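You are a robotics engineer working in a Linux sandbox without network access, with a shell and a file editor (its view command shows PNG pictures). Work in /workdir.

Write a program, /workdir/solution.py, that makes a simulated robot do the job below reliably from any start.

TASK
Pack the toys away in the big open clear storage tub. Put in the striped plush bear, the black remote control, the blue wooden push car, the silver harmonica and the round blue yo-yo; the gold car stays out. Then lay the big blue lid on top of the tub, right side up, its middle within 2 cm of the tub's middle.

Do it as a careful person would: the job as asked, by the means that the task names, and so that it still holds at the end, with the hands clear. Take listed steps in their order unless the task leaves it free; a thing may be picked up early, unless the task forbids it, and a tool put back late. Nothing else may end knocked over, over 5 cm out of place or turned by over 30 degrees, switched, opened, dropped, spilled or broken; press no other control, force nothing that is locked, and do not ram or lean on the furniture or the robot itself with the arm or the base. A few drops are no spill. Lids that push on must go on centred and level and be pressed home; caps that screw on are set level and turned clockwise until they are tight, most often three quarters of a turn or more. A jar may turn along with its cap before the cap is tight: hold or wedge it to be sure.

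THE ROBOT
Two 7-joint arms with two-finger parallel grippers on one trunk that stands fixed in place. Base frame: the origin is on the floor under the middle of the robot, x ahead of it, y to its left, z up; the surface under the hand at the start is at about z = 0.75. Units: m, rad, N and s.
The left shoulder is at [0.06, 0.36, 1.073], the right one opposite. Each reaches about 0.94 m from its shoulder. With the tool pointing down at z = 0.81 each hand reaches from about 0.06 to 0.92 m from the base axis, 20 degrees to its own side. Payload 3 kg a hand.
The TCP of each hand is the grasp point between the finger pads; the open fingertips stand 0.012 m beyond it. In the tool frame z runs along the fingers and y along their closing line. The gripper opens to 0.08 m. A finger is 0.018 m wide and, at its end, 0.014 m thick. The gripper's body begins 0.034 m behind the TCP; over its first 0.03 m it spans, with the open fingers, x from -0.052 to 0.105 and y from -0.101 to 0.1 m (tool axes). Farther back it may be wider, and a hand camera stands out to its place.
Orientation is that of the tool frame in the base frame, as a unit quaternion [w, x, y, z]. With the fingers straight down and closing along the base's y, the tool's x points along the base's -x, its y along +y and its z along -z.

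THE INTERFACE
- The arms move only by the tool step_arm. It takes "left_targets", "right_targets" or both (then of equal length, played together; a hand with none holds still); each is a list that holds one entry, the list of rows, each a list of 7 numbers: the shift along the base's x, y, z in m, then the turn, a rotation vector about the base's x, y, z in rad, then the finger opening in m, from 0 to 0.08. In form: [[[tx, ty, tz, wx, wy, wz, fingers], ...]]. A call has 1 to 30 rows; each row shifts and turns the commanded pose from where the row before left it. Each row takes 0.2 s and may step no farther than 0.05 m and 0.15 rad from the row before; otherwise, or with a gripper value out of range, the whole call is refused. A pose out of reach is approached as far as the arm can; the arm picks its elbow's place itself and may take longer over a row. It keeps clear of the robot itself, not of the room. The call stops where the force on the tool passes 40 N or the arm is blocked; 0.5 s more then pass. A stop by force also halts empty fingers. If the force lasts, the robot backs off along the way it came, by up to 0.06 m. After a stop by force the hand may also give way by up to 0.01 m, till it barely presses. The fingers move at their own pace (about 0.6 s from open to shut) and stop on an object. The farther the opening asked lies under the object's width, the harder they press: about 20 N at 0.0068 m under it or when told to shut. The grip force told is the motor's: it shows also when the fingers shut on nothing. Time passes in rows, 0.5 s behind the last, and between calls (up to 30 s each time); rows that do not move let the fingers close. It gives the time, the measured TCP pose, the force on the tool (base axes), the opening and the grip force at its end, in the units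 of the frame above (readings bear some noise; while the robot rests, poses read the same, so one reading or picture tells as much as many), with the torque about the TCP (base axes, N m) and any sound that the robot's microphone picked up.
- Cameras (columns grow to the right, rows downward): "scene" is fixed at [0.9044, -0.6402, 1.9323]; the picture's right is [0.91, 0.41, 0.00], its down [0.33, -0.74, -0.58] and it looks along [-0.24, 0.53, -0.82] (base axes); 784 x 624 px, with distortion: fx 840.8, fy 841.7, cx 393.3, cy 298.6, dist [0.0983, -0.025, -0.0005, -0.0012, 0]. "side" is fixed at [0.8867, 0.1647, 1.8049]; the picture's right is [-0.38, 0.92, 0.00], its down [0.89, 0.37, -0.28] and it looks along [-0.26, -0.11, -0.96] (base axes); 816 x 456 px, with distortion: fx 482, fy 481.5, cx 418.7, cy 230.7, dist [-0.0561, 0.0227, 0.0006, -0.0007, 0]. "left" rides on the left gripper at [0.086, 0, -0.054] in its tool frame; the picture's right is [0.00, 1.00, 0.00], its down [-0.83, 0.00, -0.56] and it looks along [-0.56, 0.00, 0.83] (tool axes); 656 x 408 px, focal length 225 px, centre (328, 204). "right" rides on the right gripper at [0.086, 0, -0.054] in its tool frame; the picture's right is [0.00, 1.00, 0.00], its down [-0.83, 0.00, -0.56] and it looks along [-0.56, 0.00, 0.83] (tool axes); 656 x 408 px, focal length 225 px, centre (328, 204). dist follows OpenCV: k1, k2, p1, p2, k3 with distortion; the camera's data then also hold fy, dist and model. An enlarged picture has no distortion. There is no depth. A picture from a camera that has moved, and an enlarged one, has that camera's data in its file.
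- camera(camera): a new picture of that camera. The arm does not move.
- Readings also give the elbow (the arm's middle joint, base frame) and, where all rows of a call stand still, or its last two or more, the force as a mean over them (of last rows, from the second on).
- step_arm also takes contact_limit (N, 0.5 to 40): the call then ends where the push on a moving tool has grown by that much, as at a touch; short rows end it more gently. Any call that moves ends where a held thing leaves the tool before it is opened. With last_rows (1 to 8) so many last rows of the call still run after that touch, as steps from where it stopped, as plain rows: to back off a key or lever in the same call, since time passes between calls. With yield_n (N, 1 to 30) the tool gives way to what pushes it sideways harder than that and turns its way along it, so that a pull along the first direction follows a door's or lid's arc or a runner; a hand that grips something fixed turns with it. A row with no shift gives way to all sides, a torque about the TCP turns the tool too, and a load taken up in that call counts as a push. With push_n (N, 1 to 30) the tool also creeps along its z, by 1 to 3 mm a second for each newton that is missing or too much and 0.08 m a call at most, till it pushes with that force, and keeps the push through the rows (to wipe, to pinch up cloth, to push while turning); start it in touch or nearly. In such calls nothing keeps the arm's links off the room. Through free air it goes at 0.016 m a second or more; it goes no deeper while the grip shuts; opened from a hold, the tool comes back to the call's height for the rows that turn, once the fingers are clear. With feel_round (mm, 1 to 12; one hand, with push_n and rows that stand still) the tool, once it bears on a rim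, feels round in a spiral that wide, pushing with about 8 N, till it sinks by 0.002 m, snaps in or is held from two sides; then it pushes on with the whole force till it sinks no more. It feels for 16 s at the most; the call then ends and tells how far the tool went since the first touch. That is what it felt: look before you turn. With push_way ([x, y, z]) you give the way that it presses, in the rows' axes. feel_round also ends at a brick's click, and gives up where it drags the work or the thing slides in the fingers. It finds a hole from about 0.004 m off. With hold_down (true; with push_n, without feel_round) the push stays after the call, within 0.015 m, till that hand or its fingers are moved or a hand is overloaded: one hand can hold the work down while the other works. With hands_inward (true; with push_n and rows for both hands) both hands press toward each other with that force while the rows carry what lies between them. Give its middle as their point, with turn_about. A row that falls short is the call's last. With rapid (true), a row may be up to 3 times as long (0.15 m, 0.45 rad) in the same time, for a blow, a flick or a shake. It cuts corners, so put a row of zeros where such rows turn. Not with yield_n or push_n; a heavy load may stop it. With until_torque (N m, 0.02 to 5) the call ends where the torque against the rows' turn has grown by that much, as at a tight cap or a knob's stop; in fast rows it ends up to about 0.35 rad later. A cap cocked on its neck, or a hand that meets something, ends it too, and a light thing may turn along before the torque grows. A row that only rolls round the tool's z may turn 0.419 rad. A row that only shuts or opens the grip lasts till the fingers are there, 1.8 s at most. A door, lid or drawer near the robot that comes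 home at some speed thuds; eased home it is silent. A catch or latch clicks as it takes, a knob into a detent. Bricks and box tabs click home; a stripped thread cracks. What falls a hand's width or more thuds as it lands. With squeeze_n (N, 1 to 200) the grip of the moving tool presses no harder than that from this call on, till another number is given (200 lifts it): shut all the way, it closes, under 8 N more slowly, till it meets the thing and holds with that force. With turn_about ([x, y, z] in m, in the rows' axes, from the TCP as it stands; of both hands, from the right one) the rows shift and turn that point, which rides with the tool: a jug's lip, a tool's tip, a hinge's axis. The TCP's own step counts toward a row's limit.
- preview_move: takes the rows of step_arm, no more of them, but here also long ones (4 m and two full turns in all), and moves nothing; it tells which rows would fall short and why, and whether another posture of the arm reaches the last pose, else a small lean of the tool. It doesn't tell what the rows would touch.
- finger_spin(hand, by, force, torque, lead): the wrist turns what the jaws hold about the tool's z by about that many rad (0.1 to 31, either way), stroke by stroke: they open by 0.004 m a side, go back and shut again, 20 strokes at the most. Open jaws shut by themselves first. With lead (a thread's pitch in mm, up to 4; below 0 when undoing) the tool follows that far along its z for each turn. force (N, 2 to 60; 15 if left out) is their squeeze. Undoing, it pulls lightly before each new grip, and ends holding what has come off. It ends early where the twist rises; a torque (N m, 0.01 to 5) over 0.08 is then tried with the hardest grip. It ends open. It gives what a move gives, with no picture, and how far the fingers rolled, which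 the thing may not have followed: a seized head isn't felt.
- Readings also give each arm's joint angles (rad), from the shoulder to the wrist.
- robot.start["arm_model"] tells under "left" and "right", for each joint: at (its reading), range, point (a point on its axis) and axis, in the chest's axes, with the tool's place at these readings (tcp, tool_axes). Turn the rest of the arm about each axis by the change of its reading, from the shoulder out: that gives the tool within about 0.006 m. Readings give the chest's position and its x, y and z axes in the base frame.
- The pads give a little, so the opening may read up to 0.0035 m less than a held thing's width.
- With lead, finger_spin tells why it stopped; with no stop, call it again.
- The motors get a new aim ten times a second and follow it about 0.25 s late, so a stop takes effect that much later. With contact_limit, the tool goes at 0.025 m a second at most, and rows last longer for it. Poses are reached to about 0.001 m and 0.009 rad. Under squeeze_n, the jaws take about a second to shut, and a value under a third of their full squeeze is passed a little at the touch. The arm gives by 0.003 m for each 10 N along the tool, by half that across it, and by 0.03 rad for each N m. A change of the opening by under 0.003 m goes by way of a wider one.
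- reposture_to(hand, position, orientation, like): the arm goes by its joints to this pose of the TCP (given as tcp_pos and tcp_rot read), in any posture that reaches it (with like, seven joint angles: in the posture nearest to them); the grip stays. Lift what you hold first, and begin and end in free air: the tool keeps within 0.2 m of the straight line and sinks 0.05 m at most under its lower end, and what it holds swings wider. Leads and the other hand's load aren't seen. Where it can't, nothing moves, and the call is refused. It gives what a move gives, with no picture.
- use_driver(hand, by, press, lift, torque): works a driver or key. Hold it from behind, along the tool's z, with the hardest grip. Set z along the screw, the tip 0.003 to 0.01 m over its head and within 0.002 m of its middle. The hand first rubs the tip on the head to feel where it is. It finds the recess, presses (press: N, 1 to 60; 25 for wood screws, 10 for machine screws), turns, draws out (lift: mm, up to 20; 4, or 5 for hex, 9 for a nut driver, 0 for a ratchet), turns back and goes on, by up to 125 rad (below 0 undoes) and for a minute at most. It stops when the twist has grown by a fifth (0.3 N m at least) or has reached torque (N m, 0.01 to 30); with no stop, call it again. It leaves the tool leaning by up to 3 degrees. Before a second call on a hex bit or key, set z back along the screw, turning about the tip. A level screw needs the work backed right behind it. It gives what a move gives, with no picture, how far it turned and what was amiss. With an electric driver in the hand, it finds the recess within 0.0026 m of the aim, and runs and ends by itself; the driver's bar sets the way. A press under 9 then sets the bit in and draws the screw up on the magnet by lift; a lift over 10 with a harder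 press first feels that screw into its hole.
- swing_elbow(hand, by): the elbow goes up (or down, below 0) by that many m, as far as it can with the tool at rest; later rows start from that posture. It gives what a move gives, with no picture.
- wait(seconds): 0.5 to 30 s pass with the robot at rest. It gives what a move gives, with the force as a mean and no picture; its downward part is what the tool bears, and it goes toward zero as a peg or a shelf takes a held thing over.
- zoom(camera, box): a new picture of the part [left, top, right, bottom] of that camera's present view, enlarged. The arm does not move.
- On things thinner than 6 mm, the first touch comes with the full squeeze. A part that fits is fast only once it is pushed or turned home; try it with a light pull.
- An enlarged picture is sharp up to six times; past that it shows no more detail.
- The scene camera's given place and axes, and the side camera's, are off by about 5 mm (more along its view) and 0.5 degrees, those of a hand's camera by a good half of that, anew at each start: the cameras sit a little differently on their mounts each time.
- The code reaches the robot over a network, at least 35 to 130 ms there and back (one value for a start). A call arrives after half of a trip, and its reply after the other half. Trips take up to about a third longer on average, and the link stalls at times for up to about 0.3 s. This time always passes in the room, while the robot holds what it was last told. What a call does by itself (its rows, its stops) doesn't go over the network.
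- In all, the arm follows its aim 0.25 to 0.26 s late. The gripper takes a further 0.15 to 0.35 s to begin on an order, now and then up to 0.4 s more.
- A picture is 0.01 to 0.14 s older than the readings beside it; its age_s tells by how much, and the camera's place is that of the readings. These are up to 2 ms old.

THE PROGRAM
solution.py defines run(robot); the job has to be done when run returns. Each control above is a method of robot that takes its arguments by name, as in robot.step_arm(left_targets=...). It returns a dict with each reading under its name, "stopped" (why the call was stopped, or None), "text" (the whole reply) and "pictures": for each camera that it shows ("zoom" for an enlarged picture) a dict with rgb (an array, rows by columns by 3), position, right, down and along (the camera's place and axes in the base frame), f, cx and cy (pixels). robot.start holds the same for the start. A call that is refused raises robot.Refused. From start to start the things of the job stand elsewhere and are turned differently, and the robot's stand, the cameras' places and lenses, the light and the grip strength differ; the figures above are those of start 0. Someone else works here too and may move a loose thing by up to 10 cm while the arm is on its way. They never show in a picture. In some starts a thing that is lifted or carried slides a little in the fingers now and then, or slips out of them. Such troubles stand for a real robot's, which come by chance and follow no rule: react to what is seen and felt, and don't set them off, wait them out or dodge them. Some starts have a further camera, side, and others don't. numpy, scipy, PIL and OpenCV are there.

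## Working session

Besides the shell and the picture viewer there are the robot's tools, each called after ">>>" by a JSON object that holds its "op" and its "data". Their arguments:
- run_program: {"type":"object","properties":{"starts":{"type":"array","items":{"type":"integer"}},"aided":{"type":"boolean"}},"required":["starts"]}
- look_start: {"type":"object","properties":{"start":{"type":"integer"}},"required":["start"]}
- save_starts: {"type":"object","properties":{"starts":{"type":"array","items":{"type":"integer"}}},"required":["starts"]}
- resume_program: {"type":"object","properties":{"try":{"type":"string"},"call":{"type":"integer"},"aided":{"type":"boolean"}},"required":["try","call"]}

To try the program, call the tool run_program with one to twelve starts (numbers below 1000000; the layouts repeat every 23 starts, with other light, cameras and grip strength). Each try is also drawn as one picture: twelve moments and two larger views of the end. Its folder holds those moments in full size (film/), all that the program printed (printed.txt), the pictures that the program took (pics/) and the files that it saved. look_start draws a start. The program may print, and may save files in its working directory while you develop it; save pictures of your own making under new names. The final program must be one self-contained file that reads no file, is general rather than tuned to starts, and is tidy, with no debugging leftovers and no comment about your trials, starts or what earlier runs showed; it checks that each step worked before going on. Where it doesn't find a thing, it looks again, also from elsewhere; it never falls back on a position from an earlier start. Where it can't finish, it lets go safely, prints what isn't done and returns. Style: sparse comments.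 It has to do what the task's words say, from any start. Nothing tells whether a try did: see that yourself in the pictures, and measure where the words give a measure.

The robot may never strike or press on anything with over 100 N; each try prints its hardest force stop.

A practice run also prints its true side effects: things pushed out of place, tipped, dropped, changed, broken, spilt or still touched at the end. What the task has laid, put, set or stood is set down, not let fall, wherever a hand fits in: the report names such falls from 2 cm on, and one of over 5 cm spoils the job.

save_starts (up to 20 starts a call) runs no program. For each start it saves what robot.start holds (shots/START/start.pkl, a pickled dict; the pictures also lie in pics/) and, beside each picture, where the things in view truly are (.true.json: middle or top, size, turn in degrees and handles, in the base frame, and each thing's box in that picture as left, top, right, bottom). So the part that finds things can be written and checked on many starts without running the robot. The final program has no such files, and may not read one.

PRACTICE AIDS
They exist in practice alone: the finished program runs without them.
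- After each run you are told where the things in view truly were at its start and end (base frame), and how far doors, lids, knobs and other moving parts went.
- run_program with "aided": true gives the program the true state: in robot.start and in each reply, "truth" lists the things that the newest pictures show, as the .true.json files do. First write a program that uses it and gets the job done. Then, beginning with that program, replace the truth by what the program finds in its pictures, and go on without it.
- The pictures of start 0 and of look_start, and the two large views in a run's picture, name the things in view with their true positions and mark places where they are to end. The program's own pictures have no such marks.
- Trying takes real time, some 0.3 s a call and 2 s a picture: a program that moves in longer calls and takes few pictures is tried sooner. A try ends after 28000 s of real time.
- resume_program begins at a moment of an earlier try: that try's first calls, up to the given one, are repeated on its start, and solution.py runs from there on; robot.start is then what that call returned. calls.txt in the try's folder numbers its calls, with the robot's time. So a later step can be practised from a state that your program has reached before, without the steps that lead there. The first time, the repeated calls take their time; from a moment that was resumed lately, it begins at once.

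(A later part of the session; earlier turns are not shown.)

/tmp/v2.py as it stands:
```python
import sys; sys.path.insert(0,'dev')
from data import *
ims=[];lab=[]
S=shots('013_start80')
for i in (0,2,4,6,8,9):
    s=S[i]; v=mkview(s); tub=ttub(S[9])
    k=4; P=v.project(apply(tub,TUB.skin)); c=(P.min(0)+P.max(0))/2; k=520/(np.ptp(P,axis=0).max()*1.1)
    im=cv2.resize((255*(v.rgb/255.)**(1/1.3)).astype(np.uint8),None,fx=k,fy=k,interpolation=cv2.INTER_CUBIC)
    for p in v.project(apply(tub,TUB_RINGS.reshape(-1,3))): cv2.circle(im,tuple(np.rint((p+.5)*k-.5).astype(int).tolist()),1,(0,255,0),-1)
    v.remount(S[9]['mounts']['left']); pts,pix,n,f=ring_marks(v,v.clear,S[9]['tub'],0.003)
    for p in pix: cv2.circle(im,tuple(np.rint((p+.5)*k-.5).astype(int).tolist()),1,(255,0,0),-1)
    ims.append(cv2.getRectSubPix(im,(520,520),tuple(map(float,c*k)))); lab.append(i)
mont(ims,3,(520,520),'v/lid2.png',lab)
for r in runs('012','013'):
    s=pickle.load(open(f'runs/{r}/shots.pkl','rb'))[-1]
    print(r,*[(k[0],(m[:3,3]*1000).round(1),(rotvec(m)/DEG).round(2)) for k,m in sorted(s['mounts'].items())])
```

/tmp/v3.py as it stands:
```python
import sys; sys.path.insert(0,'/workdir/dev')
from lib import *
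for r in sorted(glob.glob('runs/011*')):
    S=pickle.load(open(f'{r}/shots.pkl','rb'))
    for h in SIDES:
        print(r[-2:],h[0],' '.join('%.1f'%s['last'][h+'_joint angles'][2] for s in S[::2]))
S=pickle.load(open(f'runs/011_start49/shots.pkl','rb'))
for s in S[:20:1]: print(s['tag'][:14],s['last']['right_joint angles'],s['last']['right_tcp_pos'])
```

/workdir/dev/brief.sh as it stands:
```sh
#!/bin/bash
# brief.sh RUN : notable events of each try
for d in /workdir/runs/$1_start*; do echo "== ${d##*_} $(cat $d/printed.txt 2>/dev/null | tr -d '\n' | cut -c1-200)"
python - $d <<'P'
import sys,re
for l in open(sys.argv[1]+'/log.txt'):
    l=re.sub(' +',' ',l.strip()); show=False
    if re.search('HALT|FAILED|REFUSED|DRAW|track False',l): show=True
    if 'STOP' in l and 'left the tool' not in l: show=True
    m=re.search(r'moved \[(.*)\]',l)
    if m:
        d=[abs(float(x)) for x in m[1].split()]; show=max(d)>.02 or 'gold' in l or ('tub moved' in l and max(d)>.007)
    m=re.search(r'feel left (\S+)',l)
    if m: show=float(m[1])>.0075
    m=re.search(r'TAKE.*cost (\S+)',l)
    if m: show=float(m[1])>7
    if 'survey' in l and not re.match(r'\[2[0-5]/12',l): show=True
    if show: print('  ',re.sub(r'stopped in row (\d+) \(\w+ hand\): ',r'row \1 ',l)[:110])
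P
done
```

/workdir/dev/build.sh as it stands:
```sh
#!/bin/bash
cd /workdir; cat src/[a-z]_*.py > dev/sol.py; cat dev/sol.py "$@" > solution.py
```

>>> {"op": "run_program", "data": {"starts": [304,312,315,316,319,322,154,247], "aided": true}}

```text
start 304: the program ran to its end; ended at 462 s after 208 calls; force stops 0; side effects: none; picture: runs/044_start304/film.png
truly, at the start (base frame, m): striped plush bear middle [0.647, -0.083, 0.78]; clear storage tub middle [0.513, 0.163, 0.804], turned -4.0 degrees; blue wooden push car middle [0.777, 0.265, 0.785], turned -119.0 degrees; black remote control middle [0.643, -0.251, 0.765], turned -85.0 degrees; yo-yo middle [0.774, 0.149, 0.768], turned 30.0 degrees; harmonica middle [0.83, 0.037, 0.76], turned -58.0 degrees; blue tub lid middle [0.414, -0.19, 0.757], turned -90.0 degrees; orange forward key middle [0.625, -0.22, 0.767], slid to -0.0 (shut 0.0, open 0.002); black reverse key middle [0.629, -0.25, 0.766], slid to -0.0 (shut 0.0, open 0.002); battery middle [0.56, 0.385, 0.761], turned 3.0 degrees; battery middle [0.56, 0.42, 0.761], turned 0.0 degrees; white battery tray middle [0.56, 0.42, 0.757], turned -90.0 degrees
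truly, at the end (base frame, m): striped plush bear middle [0.511, 0.095, 0.786]; clear storage tub middle [0.512, 0.163, 0.804], turned -4.0 degrees; blue wooden push car middle [0.504, 0.217, 0.789], turned 176.0 degrees; black remote control middle [0.485, 0.167, 0.769], turned -3.0 degrees; yo-yo middle [0.567, 0.155, 0.782], turned -88.0 degrees; harmonica middle [0.513, 0.216, 0.826], turned 176.0 degrees; blue tub lid middle [0.512, 0.163, 0.857], turned -93.0 degrees; sponge middle [0.55, 0.595, 0.766]; plastic cup middle [0.675, 0.62, 0.8], turned -90.0 degrees; battery middle [0.56, 0.455, 0.761], turned -3.0 degrees; surface spray bottle trigger middle [0.844, 0.62, 0.93], turned to -0.0 degrees (shut 0.0, open 20.0); battery middle [0.56, 0.42, 0.761], turned 0.0 degrees; white battery tray middle [0.56, 0.42, 0.757], turned -90.0 degrees; battery middle [0.56, 0.385, 0.761], turned 3.0 degrees; rear axle middle [0.708, -0.432, 0.765], turned to -0.0 degrees (shut 0.0, open 360.0); small steel screwdriver middle [0.735, -0.535, 0.754], turned -149.0 degrees
truly, parts that move: orange forward key slides from 0 (shut) to 2 (open) mm: -0 at the start, -0 to -0 on the way, -0 at the end; black reverse key slides from 0 (shut) to 2 (open) mm: -0 at the start, -0 to -0 on the way, -0 at the end; front push car wheels turns from 0 (shut) to 360 (open) degrees: 0 at the start, 0 to 8.5 on the way, 3.6 at the end; rear axle turns from 0 (shut) to 360 (open) degrees: -0 at the start, -0 to -0 on the way, -0 at the end; kitchen scale tare button slides from 0 (shut) to 2 (open) mm: -0 at the start, -0 to -0 on the way, -0 at the end; rear push car wheels turns from 0 (shut) to 360 (open) degrees: 0 at the start, -3.2 to 3.7 on the way, -3.2 at the end; left car door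 turns from 0 (shut) to 60 (open) degrees: 0 at the start, 0 to 0 on the way, 0 at the end; clear pencil case lid turns from 0 (shut) to 110 (open) degrees: 134.7 at the start, 134.7 to 134.7 on the way, 134.7 at the end

start 312: the program ran to its end; ended at 541 s after 241 calls; force stops 0; side effects: none; picture: runs/044_start312/film.png
truly, at the start (base frame, m): striped plush bear middle [0.613, -0.158, 0.78]; clear storage tub middle [0.56, 0.133, 0.804], turned -86.0 degrees; blue wooden push car middle [0.88, 0.145, 0.785], turned -73.0 degrees; black remote control middle [0.773, -0.143, 0.765], turned -43.0 degrees; yo-yo middle [0.856, 0.271, 0.768], turned -63.0 degrees; harmonica middle [0.806, 0.011, 0.76], turned 33.0 degrees; blue tub lid middle [0.39, -0.14, 0.757], turned -90.0 degrees; orange forward key middle [0.737, -0.132, 0.767], slid to -0.0 (shut 0.0, open 0.002); left car door middle [0.74, -0.348, 0.779], turned to 0.0 degrees (shut 0.0, open 60.0); rear axle middle [0.683, -0.382, 0.765], turned to -0.0 degrees (shut 0.0, open 360.0); gold toy car middle [0.735, -0.381, 0.781], turned -89.0 degrees; right car door middle [0.741, -0.415, 0.779], turned to 0.0 degrees (shut 0.0, open 60.0); left front wheel middle [0.787, -0.344, 0.765], turned to 0.0 degrees (shut 0.0, open 360.0)
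truly, at the end (base frame, m): striped plush bear middle [0.493, 0.126, 0.786]; clear storage tub middle [0.561, 0.133, 0.804], turned -86.0 degrees; blue wooden push car middle [0.615, 0.149, 0.789], turned 94.0 degrees; black remote control middle [0.561, 0.169, 0.769], turned -88.0 degrees; yo-yo middle [0.572, 0.063, 0.772], turned -179.0 degrees; harmonica middle [0.615, 0.142, 0.826], turned -85.0 degrees; blue tub lid middle [0.561, 0.133, 0.857], turned -83.0 degrees; sponge middle [0.6, 0.645, 0.766]; battery middle [0.61, 0.505, 0.761], turned -3.0 degrees; battery middle [0.61, 0.47, 0.761], turned 0.0 degrees; plastic cup middle [0.725, 0.67, 0.8], turned -90.0 degrees; white battery tray middle [0.61, 0.47, 0.757], turned -90.0 degrees; battery middle [0.61, 0.435, 0.761], turned 3.0 degrees; small steel screwdriver middle [0.71, -0.485, 0.754], turned -149.0 degrees; surface spray bottle trigger middle [0.894, 0.67, 0.93], turned to -0.0 degrees (shut 0.0, open 20.0); rear axle middle [0.683, -0.382, 0.765], turned to -0.0 degrees (shut 0.0, open 360.0)
truly, parts that move: orange forward key slides from 0 (shut) to 2 (open) mm: -0 at the start, -0 to -0 on the way, -0 at the end; left car door turns from 0 (shut) to 60 (open) degrees: 0 at the start, 0 to 0 on the way, 0 at the end; rear axle turns from 0 (shut) to 360 (open) degrees: -0 at the start, -0 to -0 on the way, -0 at the end; right car door turns from 0 (shut) to 60 (open) degrees: 0 at the start, 0 to 0 on the way, 0 at the end; left front wheel turns from 0 (shut) to 360 (open) degrees: 0 at the start, 0 to 0 on the way, 0 at the end; black reverse key slides from 0 (shut) to 2 (open) mm: -0 at the start, -0 to -0 on the way, -0 at the end; rear push car wheels turns from 0 (shut) to 360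 (open) degrees: 0 at the start, -1.4 to 10 on the way, 9.3 at the end; front push car wheels turns from 0 (shut) to 360 (open) degrees: 0 at the start, 0 to 6.7 on the way, 6 at the end

start 315: the program ran to its end; ended at 539 s after 223 calls; force stops 0; side effects: none; picture: runs/044_start315/film.png
truly, at the start (base frame, m): striped plush bear middle [0.588, -0.162, 0.78]; clear storage tub middle [0.556, 0.192, 0.804], turned 172.0 degrees; blue wooden push car middle [0.773, 0.149, 0.785], turned 87.0 degrees; black remote control middle [0.756, -0.259, 0.765], turned -6.0 degrees; yo-yo middle [0.896, 0.031, 0.768], turned 78.0 degrees; harmonica middle [0.768, -0.097, 0.76], turned 129.0 degrees; blue tub lid middle [0.37, -0.23, 0.757], turned -90.0 degrees; battery middle [0.56, 0.385, 0.761], turned 3.0 degrees; battery middle [0.56, 0.42, 0.761], turned 0.0 degrees; white battery tray middle [0.56, 0.42, 0.757], turned -90.0 degrees; battery middle [0.56, 0.455, 0.761], turned -3.0 degrees; front push car wheels middle [0.775, 0.187, 0.766], turned to 0.0 degrees (shut 0.0, open 360.0); orange forward key middle [0.722, -0.272, 0.767], slid to -0.0 (shut 0.0, open 0.002); rear push car wheels middle [0.771, 0.111, 0.766], turned to 0.0 degrees (shut 0.0, open 360.0); kitchen scale tare button middle [0.729, 0.42, 0.769], slid to -0.0 (shut 0.0, open 0.002)
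truly, at the end (base frame, m): striped plush bear middle [0.552, 0.265, 0.786]; clear storage tub middle [0.55, 0.198, 0.804], turned 173.0 degrees; blue wooden push car middle [0.545, 0.14, 0.789], turned 174.0 degrees; black remote control middle [0.516, 0.196, 0.769], turned -8.0 degrees; yo-yo middle [0.613, 0.195, 0.772], turned 114.0 degrees; harmonica middle [0.549, 0.139, 0.826], turned -7.0 degrees; blue tub lid middle [0.551, 0.197, 0.857], turned -97.0 degrees; sponge middle [0.55, 0.595, 0.766]; plastic cup middle [0.675, 0.62, 0.8], turned -90.0 degrees; battery middle [0.56, 0.455, 0.761], turned -3.0 degrees; surface spray bottle trigger middle [0.844, 0.62, 0.93], turned to -0.0 degrees (shut 0.0, open 20.0); rear axle middle [0.663, -0.471, 0.765], turned to -0.0 degrees (shut 0.0, open 360.0); battery middle [0.56, 0.42, 0.761], turned 0.0 degrees; right car door middle [0.721, -0.503, 0.779], turned to 0.0 degrees (shut 0.0, open 60.0); white battery tray middle [0.56, 0.42, 0.757], turned -90.0 degrees; small steel screwdriver middle [0.691, -0.575, 0.754], turned -149.0 degrees
truly, parts that move: front push car wheels turns from 0 (shut) to 360 (open) degrees: 0 at the start, -40 to 0 on the way, -40 at the end; orange forward key slides from 0 (shut) to 2 (open) mm: -0 at the start, -0 to -0 on the way, -0 at the end; rear push car wheels turns from 0 (shut) to 360 (open) degrees: 0 at the start, -36.1 to 0 on the way, -36.1 at the end; kitchen scale tare button slides from 0 (shut) to 2 (open) mm: -0 at the start, -0 to -0 on the way, -0 at the end; black reverse key slides from 0 (shut) to 2 (open) mm: -0 at the start, -0 to -0 on the way, -0 at the end; rear axle turns from 0 (shut) to 360 (open) degrees: -0 at the start, -0 to -0 on the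 way, -0 at the end; left car door turns from 0 (shut) to 60 (open) degrees: 0 at the start, 0 to 0 on the way, 0 at the end; clear pencil case lid turns from 0 (shut) to 110 (open) degrees: 134.7 at the start, 134.7 to 134.7 on the way, 134.7 at the end

start 316: the program ran to its end; ended at 500 s after 209 calls; force stops 0; side effects: none; picture: runs/044_start316/film.png
truly, at the start (base frame, m): striped plush bear middle [0.604, -0.209, 0.78]; clear storage tub middle [0.49, 0.078, 0.804], turned -90.0 degrees; blue wooden push car middle [0.719, 0.204, 0.785], turned -30.0 degrees; black remote control middle [0.759, -0.182, 0.765], turned -62.0 degrees; yo-yo middle [0.88, 0.12, 0.768], turned -3.0 degrees; harmonica middle [0.881, -0.022, 0.76], turned 166.0 degrees; blue tub lid middle [0.37, -0.242, 0.757], turned -90.0 degrees; rear push car wheels middle [0.686, 0.223, 0.766], turned to 0.0 degrees (shut 0.0, open 360.0); front push car wheels middle [0.752, 0.185, 0.766], turned to 0.0 degrees (shut 0.0, open 360.0); battery middle [0.56, 0.285, 0.761], turned 3.0 degrees; kitchen scale tare button middle [0.729, 0.32, 0.769], slid to -0.0 (shut 0.0, open 0.002); battery middle [0.56, 0.32, 0.761], turned 0.0 degrees; white battery tray middle [0.56, 0.32, 0.757], turned -90.0 degrees; battery middle [0.56, 0.355, 0.761], turned -3.0 degrees; kitchen scale middle [0.815, 0.375, 0.759], turned -90.0 degrees; surface spray bottle trigger middle [0.844, 0.52, 0.93], turned to -0.0 degrees (shut 0.0, open 20.0)
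truly, at the end (base frame, m): striped plush bear middle [0.504, 0.013, 0.787]; clear storage tub middle [0.489, 0.079, 0.804], turned -90.0 degrees; blue wooden push car middle [0.496, 0.133, 0.789], turned 0.0 degrees; black remote control middle [0.521, 0.076, 0.769], turned 179.0 degrees; yo-yo middle [0.421, 0.079, 0.772], turned 17.0 degrees; harmonica middle [0.487, 0.134, 0.826], turned -180.0 degrees; blue tub lid middle [0.489, 0.079, 0.857], turned -89.0 degrees; sponge middle [0.55, 0.495, 0.766]; plastic cup middle [0.675, 0.52, 0.8], turned -90.0 degrees; rear axle middle [0.663, -0.484, 0.765], turned to -0.0 degrees (shut 0.0, open 360.0); surface spray bottle trigger middle [0.844, 0.52, 0.93], turned to -0.0 degrees (shut 0.0, open 20.0); right car door middle [0.721, -0.516, 0.779], turned to 0.0 degrees (shut 0.0, open 60.0); small steel screwdriver middle [0.691, -0.587, 0.754], turned -149.0 degrees; gold toy car middle [0.715, -0.483, 0.781], turned -89.0 degrees; left car door middle [0.72, -0.449, 0.779], turned to 0.0 degrees (shut 0.0, open 60.0); microfibre cloth middle [0.501, 0.809, 0.743], its own corners [[0.346, 0.968, 0.744], [0.343, 0.665, 0.744], [0.647, 0.657, 0.743], [0.649, 0.959, 0.746]], 100% lying open
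truly, parts that move: rear push car wheels turns from 0 (shut) to 360 (open) degrees: 0 at the start, -3.8 to 0 on the way, -2.8 at the end; front push car wheels turns from 0 (shut) to 360 (open) degrees: 0 at the start, -3.3 to 69.3 on the way, 69.3 at the end; kitchen scale tare button slides from 0 (shut) to 2 (open) mm: -0 at the start, -0 to -0 on the way, -0 at the end; surface spray bottle trigger turns from 0 (shut) to 20 (open) degrees: -0 at the start, -0 to -0 on the way, -0 at the end; orange forward key slides from 0 (shut) to 2 (open) mm: -0 at the start, -0 to -0 on the way, -0 at the end; black reverse key slides from 0 (shut) to 2 (open) mm: -0 at the start, -0 to -0 on the way, -0 at the end; left car door turns from 0 (shut) to 60 (open) degrees: 0 at the start, 0 to 0 on the way, 0 at the end; rear axle turns from 0 (shut) to 360 (open) degrees: -0 at the start, -0 to -0 on the way, -0 at the end

start 319: the program ran to its end; ended at 535 s after 233 calls; force stops 0; side effects: none; picture: runs/044_start319/film.png
truly, at the start (base frame, m): striped plush bear middle [0.502, -0.37, 0.78]; clear storage tub middle [0.487, 0.186, 0.804], turned 109.0 degrees; blue wooden push car middle [0.852, 0.381, 0.785], turned -1.0 degrees; black remote control middle [0.713, -0.092, 0.765], turned 3.0 degrees; yo-yo middle [0.875, 0.132, 0.768], turned 96.0 degrees; harmonica middle [0.691, 0.054, 0.76], turned -64.0 degrees; blue tub lid middle [0.37, -0.167, 0.757], turned -90.0 degrees; left car door middle [0.72, -0.375, 0.779], turned to 0.0 degrees (shut 0.0, open 60.0); orange forward key middle [0.681, -0.11, 0.767], slid to -0.0 (shut 0.0, open 0.002); gold toy car middle [0.715, -0.408, 0.781], turned -89.0 degrees; rear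 axle middle [0.663, -0.409, 0.765], turned to -0.0 degrees (shut 0.0, open 360.0); left front wheel middle [0.767, -0.371, 0.765], turned to 0.0 degrees (shut 0.0, open 360.0); right car door middle [0.721, -0.442, 0.779], turned to 0.0 degrees (shut 0.0, open 60.0); small steel screwdriver middle [0.691, -0.513, 0.754], turned -149.0 degrees; blue pencil case lid middle [0.923, -0.297, 0.776], turned to -0.0 degrees (shut 0.0, open 110.0)
truly, at the end (base frame, m): striped plush bear middle [0.42, 0.169, 0.786]; clear storage tub middle [0.486, 0.186, 0.804], turned 109.0 degrees; blue wooden push car middle [0.529, 0.213, 0.789], turned 108.0 degrees; black remote control middle [0.478, 0.221, 0.769], turned -71.0 degrees; yo-yo middle [0.514, 0.123, 0.772], turned -27.0 degrees; harmonica middle [0.532, 0.203, 0.826], turned 110.0 degrees; blue tub lid middle [0.486, 0.186, 0.857], turned -70.0 degrees; battery middle [0.56, 0.555, 0.761], turned -3.0 degrees; sponge middle [0.55, 0.695, 0.766]; battery middle [0.56, 0.52, 0.761], turned 0.0 degrees; white battery tray middle [0.56, 0.52, 0.757], turned -90.0 degrees; battery middle [0.56, 0.485, 0.761], turned 3.0 degrees; plastic cup middle [0.675, 0.72, 0.8], turned -90.0 degrees; kitchen scale tare button middle [0.729, 0.52, 0.769], slid to -0.0 (shut 0.0, open 0.002); small steel screwdriver middle [0.691, -0.513, 0.754], turned -149.0 degrees; right car door middle [0.721, -0.442, 0.779], turned to 0.0 degrees (shut 0.0, open 60.0)
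truly, parts that move: left car door turns from 0 (shut) to 60 (open) degrees: 0 at the start, 0 to 0 on the way, 0 at the end; orange forward key slides from 0 (shut) to 2 (open) mm: -0 at the start, -0 to -0 on the way, -0 at the end; rear axle turns from 0 (shut) to 360 (open) degrees: -0 at the start, -0 to -0 on the way, -0 at the end; left front wheel turns from 0 (shut) to 360 (open) degrees: 0 at the start, 0 to 0 on the way, 0 at the end; right car door turns from 0 (shut) to 60 (open) degrees: 0 at the start, 0 to 0 on the way, 0 at the end; blue pencil case lid turns from 0 (shut) to 110 (open) degrees: -0 at the start, -0 to -0 on the way, -0 at the end; rear push car wheels turns from 0 (shut) to 360 (open) degrees: 0 at the start, 0 to 10 on the way, 9.8 at the end; black reverse key slides from 0 (shut) to 2 (open) mm: -0 at the start, -0 to -0 on the way, -0 at the end

start 322: the program ran to its end; ended at 411 s after 178 calls; force stops 0; side effects: none; picture: runs/044_start322/film.png
truly, at the start (base frame, m): striped plush bear middle [0.68, -0.143, 0.78]; clear storage tub middle [0.562, 0.225, 0.804], turned 159.0 degrees; blue wooden push car middle [0.812, 0.374, 0.785], turned -168.0 degrees; black remote control middle [0.772, -0.191, 0.765], turned 111.0 degrees; yo-yo middle [0.771, 0.215, 0.768], turned -81.0 degrees; harmonica middle [0.697, 0.013, 0.76], turned -14.0 degrees; blue tub lid middle [0.42, -0.098, 0.757], turned -90.0 degrees; battery middle [0.61, 0.435, 0.761], turned 3.0 degrees; battery middle [0.61, 0.47, 0.761], turned 0.0 degrees; black reverse key middle [0.786, -0.188, 0.766], slid to -0.0 (shut 0.0, open 0.002); white battery tray middle [0.61, 0.47, 0.757], turned -90.0 degrees; battery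 middle [0.61, 0.505, 0.761], turned -3.0 degrees; orange forward key middle [0.799, -0.216, 0.767], slid to -0.0 (shut 0.0, open 0.002); left car door middle [0.77, -0.305, 0.779], turned to 0.0 degrees (shut 0.0, open 60.0); front push car wheels middle [0.775, 0.366, 0.766], turned to 0.0 degrees (shut 0.0, open 360.0); rear axle middle [0.713, -0.34, 0.765], turned to -0.0 degrees (shut 0.0, open 360.0)
truly, at the end (base frame, m): striped plush bear middle [0.612, 0.207, 0.784]; clear storage tub middle [0.558, 0.227, 0.804], turned 159.0 degrees; blue wooden push car middle [0.502, 0.242, 0.789], turned -112.0 degrees; black remote control middle [0.547, 0.203, 0.769], turned -111.0 degrees; yo-yo middle [0.575, 0.297, 0.772], turned 108.0 degrees; harmonica middle [0.503, 0.251, 0.826], turned -110.0 degrees; blue tub lid middle [0.558, 0.227, 0.857], turned -110.0 degrees; sponge middle [0.6, 0.645, 0.766]; battery middle [0.61, 0.505, 0.761], turned -3.0 degrees; plastic cup middle [0.725, 0.67, 0.8], turned -90.0 degrees; battery middle [0.61, 0.47, 0.761], turned 0.0 degrees; white battery tray middle [0.61, 0.47, 0.757], turned -90.0 degrees; battery middle [0.61, 0.435, 0.761], turned 3.0 degrees; surface spray bottle trigger middle [0.894, 0.67, 0.93], turned to -0.0 degrees (shut 0.0, open 20.0); kitchen scale tare button middle [0.779, 0.47, 0.769], slid to -0.0 (shut 0.0, open 0.002); small steel screwdriver middle [0.741, -0.444, 0.754], turned -149.0 degrees
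truly, parts that move: black reverse key slides from 0 (shut) to 2 (open) mm: -0 at the start, -0 to -0 on the way, -0 at the end; orange forward key slides from 0 (shut) to 2 (open) mm: -0 at the start, -0 to -0 on the way, -0 at the end; left car door turns from 0 (shut) to 60 (open) degrees: 0 at the start, 0 to 0 on the way, 0 at the end; front push car wheels turns from 0 (shut) to 360 (open) degrees: 0 at the start, -2.4 to 5.9 on the way, -1.5 at the end; rear axle turns from 0 (shut) to 360 (open) degrees: -0 at the start, -0 to -0 on the way, -0 at the end; right car door turns from 0 (shut) to 60 (open) degrees: 0 at the start, 0 to 0 on the way, 0 at the end; left front wheel turns from 0 (shut) to 360 (open) degrees: 0 at the start, 0 to 0 on the way, 0 at the end; kitchen scale tare button slides from 0 (shut) to 2 (open) mm: -0 at the start, -0 to -0 on the way, -0 at the end

start 154: the program ran to its end; ended at 515 s after 217 calls; force stops 0; side effects: none; picture: runs/044_start154/film.png
truly, at the start (base frame, m): striped plush bear middle [0.587, -0.162, 0.78]; clear storage tub middle [0.556, 0.192, 0.804], turned 172.0 degrees; blue wooden push car middle [0.773, 0.149, 0.785], turned 87.0 degrees; black remote control middle [0.756, -0.26, 0.765], turned -6.0 degrees; yo-yo middle [0.896, 0.031, 0.768], turned 78.0 degrees; harmonica middle [0.768, -0.097, 0.76], turned 129.0 degrees; blue tub lid middle [0.37, -0.23, 0.757], turned -90.0 degrees
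truly, at the end (base frame, m): striped plush bear middle [0.488, 0.201, 0.785]; clear storage tub middle [0.556, 0.192, 0.804], turned 172.0 degrees; blue wooden push car middle [0.608, 0.176, 0.789], turned -98.0 degrees; black remote control middle [0.554, 0.171, 0.769], turned 82.0 degrees; yo-yo middle [0.576, 0.261, 0.772], turned -162.0 degrees; harmonica middle [0.612, 0.185, 0.826], turned 82.0 degrees; blue tub lid middle [0.556, 0.192, 0.857], turned -98.0 degrees; sponge middle [0.55, 0.595, 0.766]; plastic cup middle [0.675, 0.62, 0.8], turned -90.0 degrees; battery middle [0.56, 0.455, 0.761], turned -3.0 degrees; surface spray bottle trigger middle [0.844, 0.62, 0.93], turned to -0.0 degrees (shut 0.0, open 20.0); battery middle [0.56, 0.42, 0.761], turned 0.0 degrees; rear axle middle [0.663, -0.471, 0.765], turned to -0.0 degrees (shut 0.0, open 360.0); white battery tray middle [0.56, 0.42, 0.757], turned -90.0 degrees; right car door middle [0.721, -0.504, 0.779], turned to 0.0 degrees (shut 0.0, open 60.0); small steel screwdriver middle [0.69, -0.575, 0.754], turned -149.0 degrees
truly, parts that move: rear axle turns from 0 (shut) to 360 (open) degrees: -0 at the start, -0 to -0 on the way, -0 at the end; left car door turns from 0 (shut) to 60 (open) degrees: 0 at the start, 0 to 0 on the way, 0 at the end; front push car wheels turns from 0 (shut) to 360 (open) degrees: 0 at the start, -2.7 to 2.8 on the way, 2.8 at the end; kitchen scale tare button slides from 0 (shut) to 2 (open) mm: -0 at the start, -0 to -0 on the way, -0 at the end; orange forward key slides from 0 (shut) to 2 (open) mm: -0 at the start, -0 to -0 on the way, -0 at the end; black reverse key slides from 0 (shut) to 2 (open) mm: -0 at the start, -0 to -0 on the way, -0 at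 the end; rear push car wheels turns from 0 (shut) to 360 (open) degrees: 0 at the start, -5.4 to 0 on the way, -0.1 at the end; clear pencil case lid turns from 0 (shut) to 110 (open) degrees: 134.7 at the start, 134.7 to 134.7 on the way, 134.7 at the end

start 247: the program ran to its end; ended at 626 s after 277 calls; force stops 0; side effects: none; picture: runs/044_start247/film.png
truly, at the start (base frame, m): striped plush bear middle [0.604, -0.209, 0.78]; clear storage tub middle [0.49, 0.078, 0.804], turned -90.0 degrees; blue wooden push car middle [0.719, 0.204, 0.785], turned -30.0 degrees; black remote control middle [0.759, -0.182, 0.765], turned -62.0 degrees; yo-yo middle [0.88, 0.12, 0.768], turned -3.0 degrees; harmonica middle [0.881, -0.022, 0.76], turned 166.0 degrees; blue tub lid middle [0.37, -0.242, 0.757], turned -90.0 degrees; rear push car wheels middle [0.686, 0.223, 0.766], turned to 0.0 degrees (shut 0.0, open 360.0); battery middle [0.56, 0.285, 0.761], turned 3.0 degrees; battery middle [0.56, 0.32, 0.761], turned 0.0 degrees; white battery tray middle [0.56, 0.32, 0.757], turned -90.0 degrees; front push car wheels middle [0.752, 0.185, 0.766], turned to 0.0 degrees (shut 0.0, open 360.0); battery middle [0.56, 0.355, 0.761], turned -3.0 degrees; kitchen scale tare button middle [0.729, 0.32, 0.769], slid to -0.0 (shut 0.0, open 0.002)
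truly, at the end (base frame, m): striped plush bear middle [0.494, 0.013, 0.785]; clear storage tub middle [0.49, 0.08, 0.804], turned -90.0 degrees; blue wooden push car middle [0.474, 0.135, 0.789], turned 0.0 degrees; black remote control middle [0.455, 0.083, 0.769], turned 0.0 degrees; yo-yo middle [0.561, 0.081, 0.772], turned 10.0 degrees; harmonica middle [0.463, 0.134, 0.826], turned 0.0 degrees; blue tub lid middle [0.488, 0.075, 0.865], turned -91.0 degrees; sponge middle [0.55, 0.495, 0.766]; plastic cup middle [0.675, 0.52, 0.8], turned -90.0 degrees; surface spray bottle trigger middle [0.844, 0.52, 0.93], turned to -0.0 degrees (shut 0.0, open 20.0); rear axle middle [0.663, -0.484, 0.765], turned to -0.0 degrees (shut 0.0, open 360.0); right car door middle [0.721, -0.516, 0.779], turned to 0.0 degrees (shut 0.0, open 60.0); small steel screwdriver middle [0.691, -0.587, 0.754], turned -149.0 degrees; gold toy car middle [0.715, -0.483, 0.781], turned -89.0 degrees; left car door middle [0.72, -0.449, 0.779], turned to 0.0 degrees (shut 0.0, open 60.0); microfibre cloth middle [0.501, 0.809, 0.743], its own corners [[0.346, 0.968, 0.744], [0.343, 0.665, 0.744], [0.647, 0.657, 0.743], [0.649, 0.959, 0.746]], 100% lying open
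truly, parts that move: rear push car wheels turns from 0 (shut) to 360 (open) degrees: 0 at the start, -39.2 to 2.8 on the way, -39.1 at the end; front push car wheels turns from 0 (shut) to 360 (open) degrees: 0 at the start, 0 to 34.9 on the way, 33 at the end; kitchen scale tare button slides from 0 (shut) to 2 (open) mm: -0 at the start, -0 to -0 on the way, -0 at the end; rear axle turns from 0 (shut) to 360 (open) degrees: -0 at the start, -0 to -0 on the way, -0 at the end; orange forward key slides from 0 (shut) to 2 (open) mm: -0 at the start, -0 to -0 on the way, -0 at the end; black reverse key slides from 0 (shut) to 2 (open) mm: -0 at the start, -0 to -0 on the way, -0 at the end; surface spray bottle trigger turns from 0 (shut) to 20 (open) degrees: -0 at the start, -0 to -0 on the way, -0 at the end; left car door turns from 0 (shut) to 60 (open) degrees: 0 at the start, 0 to 0 on the way, 0 at the end
```

```bash
cd /workdir; cp dev/v2.py solution.py; dev/brief.sh 044 | sed 's/the held thing left the tool.*/slip/'
```

```text
== start154 
   [105/34] TAKE yo-yo left cost 11.775 grip (0.015 0.000 4.800) lean [-16. -31.]
   [117/36] DRAW [-0.137 -0.141 0. ] 0.038
   [151/43] t 382 yo-yo moved [ 0.011 0.002 -0.022] tilt 0
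   [168/47] HALT row 10 slip
== start247 
   [82/26] HALT row 8 slip
   [112/35] TAKE harmonica left cost 7.489 grip (0.034 0.000 2) lean [-14. -26.]
   [119/37] DRAW [-0.043 -0.077 0. ] 0.021
   [151/43] HALT row 20 slip
   [236/60] HALT row 25 slip
   [268/69] feel left 0.013
   [271/70] track False tub e[-1 0] y-0
== start304 
   [22/12] track False tub e[ 1 -2] y1
   [57/21] HALT row 9 slip
   [110/32] HALT row 9 slip
   [196/56] track False tub e[-1 0] y0
   [200/57] track False tub e[0 0] y0
== start312 
   [51/20] t 120 black remote control moved [-0.078 0.004 0.001] tilt 0
   [57/22] HALT the remote control is not where it was
   [96/33] HALT row 21 slip
   [154/49] DRAW [-0.027 0.01 0. ] 0.002
   [199/60] HALT row 11 slip
== start315 
   [51/20] t 121 black remote control moved [-0.009 -0.09 0.001] tilt 0
   [57/22] HALT the remote control is not where it was
   [128/41] TAKE yo-yo left cost 16.912 grip (0.013 0.000 3.600) lean [-10. -37.]
   [133/42] STOP row 20 the arm was blocked (forearm on something outside); the commanded pose is now the measure
   [133/42] feel left 0.019
   [133/42] HALT the fingers do not get round the yo-yo
   [150/46] TAKE yo-yo left cost 11.627 grip (0.015 0.000 4.800) lean [-15. -32.]
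   [162/48] DRAW [-0.138 -0.142 0. ] 0.042
   [194/55] t 477 yo-yo moved [ 0.009 0.003 -0.023] tilt 0
== start316 
   [92/29] TAKE harmonica left cost 7.489 grip (0.034 0.000 2) lean [-15. -26.]
   [104/32] DRAW [-0.043 -0.076 0. ] 0.019
   [105/32] t 250 harmonica moved [-0.045 -0.076 -0.001] tilt 0
   [106/32] feel left 0.020
   [148/43] DRAW [-0.08 0.01 0. ] 0.002
== start319 
   [79/26] HALT row 15 slip
   [125/38] feel left 0.008
   [141/42] DRAW [-0.074 -0.001 0. ] 0.002
   [167/49] t 404 yo-yo moved [ 0.009 -0.004 -0.023] tilt 0
   [181/53] HALT row 8 slip
   [225/63] track False tub e[0 0] y0
== start322 
   [85/27] feel left 0.008
   [118/36] DRAW [ 0.04 -0.014 0. ] 0.002
```

```bash
cd /workdir; dev/build.sh; cp solution.py dev/v3.py; md5sum solution.py; diff dev/v2.py dev/v3.py | grep -c '^[<>]'; grep -n "truth\|open(\|pickle\|print(" solution.py; python -m pyflakes solution.py 2>&1 | head -3
```

```text
96bc8a6e1a9681739e1b830fb354245f  solution.py
47
1713:        print(f"Stopped, because {trouble}. Not in place:", ", ".join(item.name for item in job.undone()))
python3.13: No module named pyflakes
```

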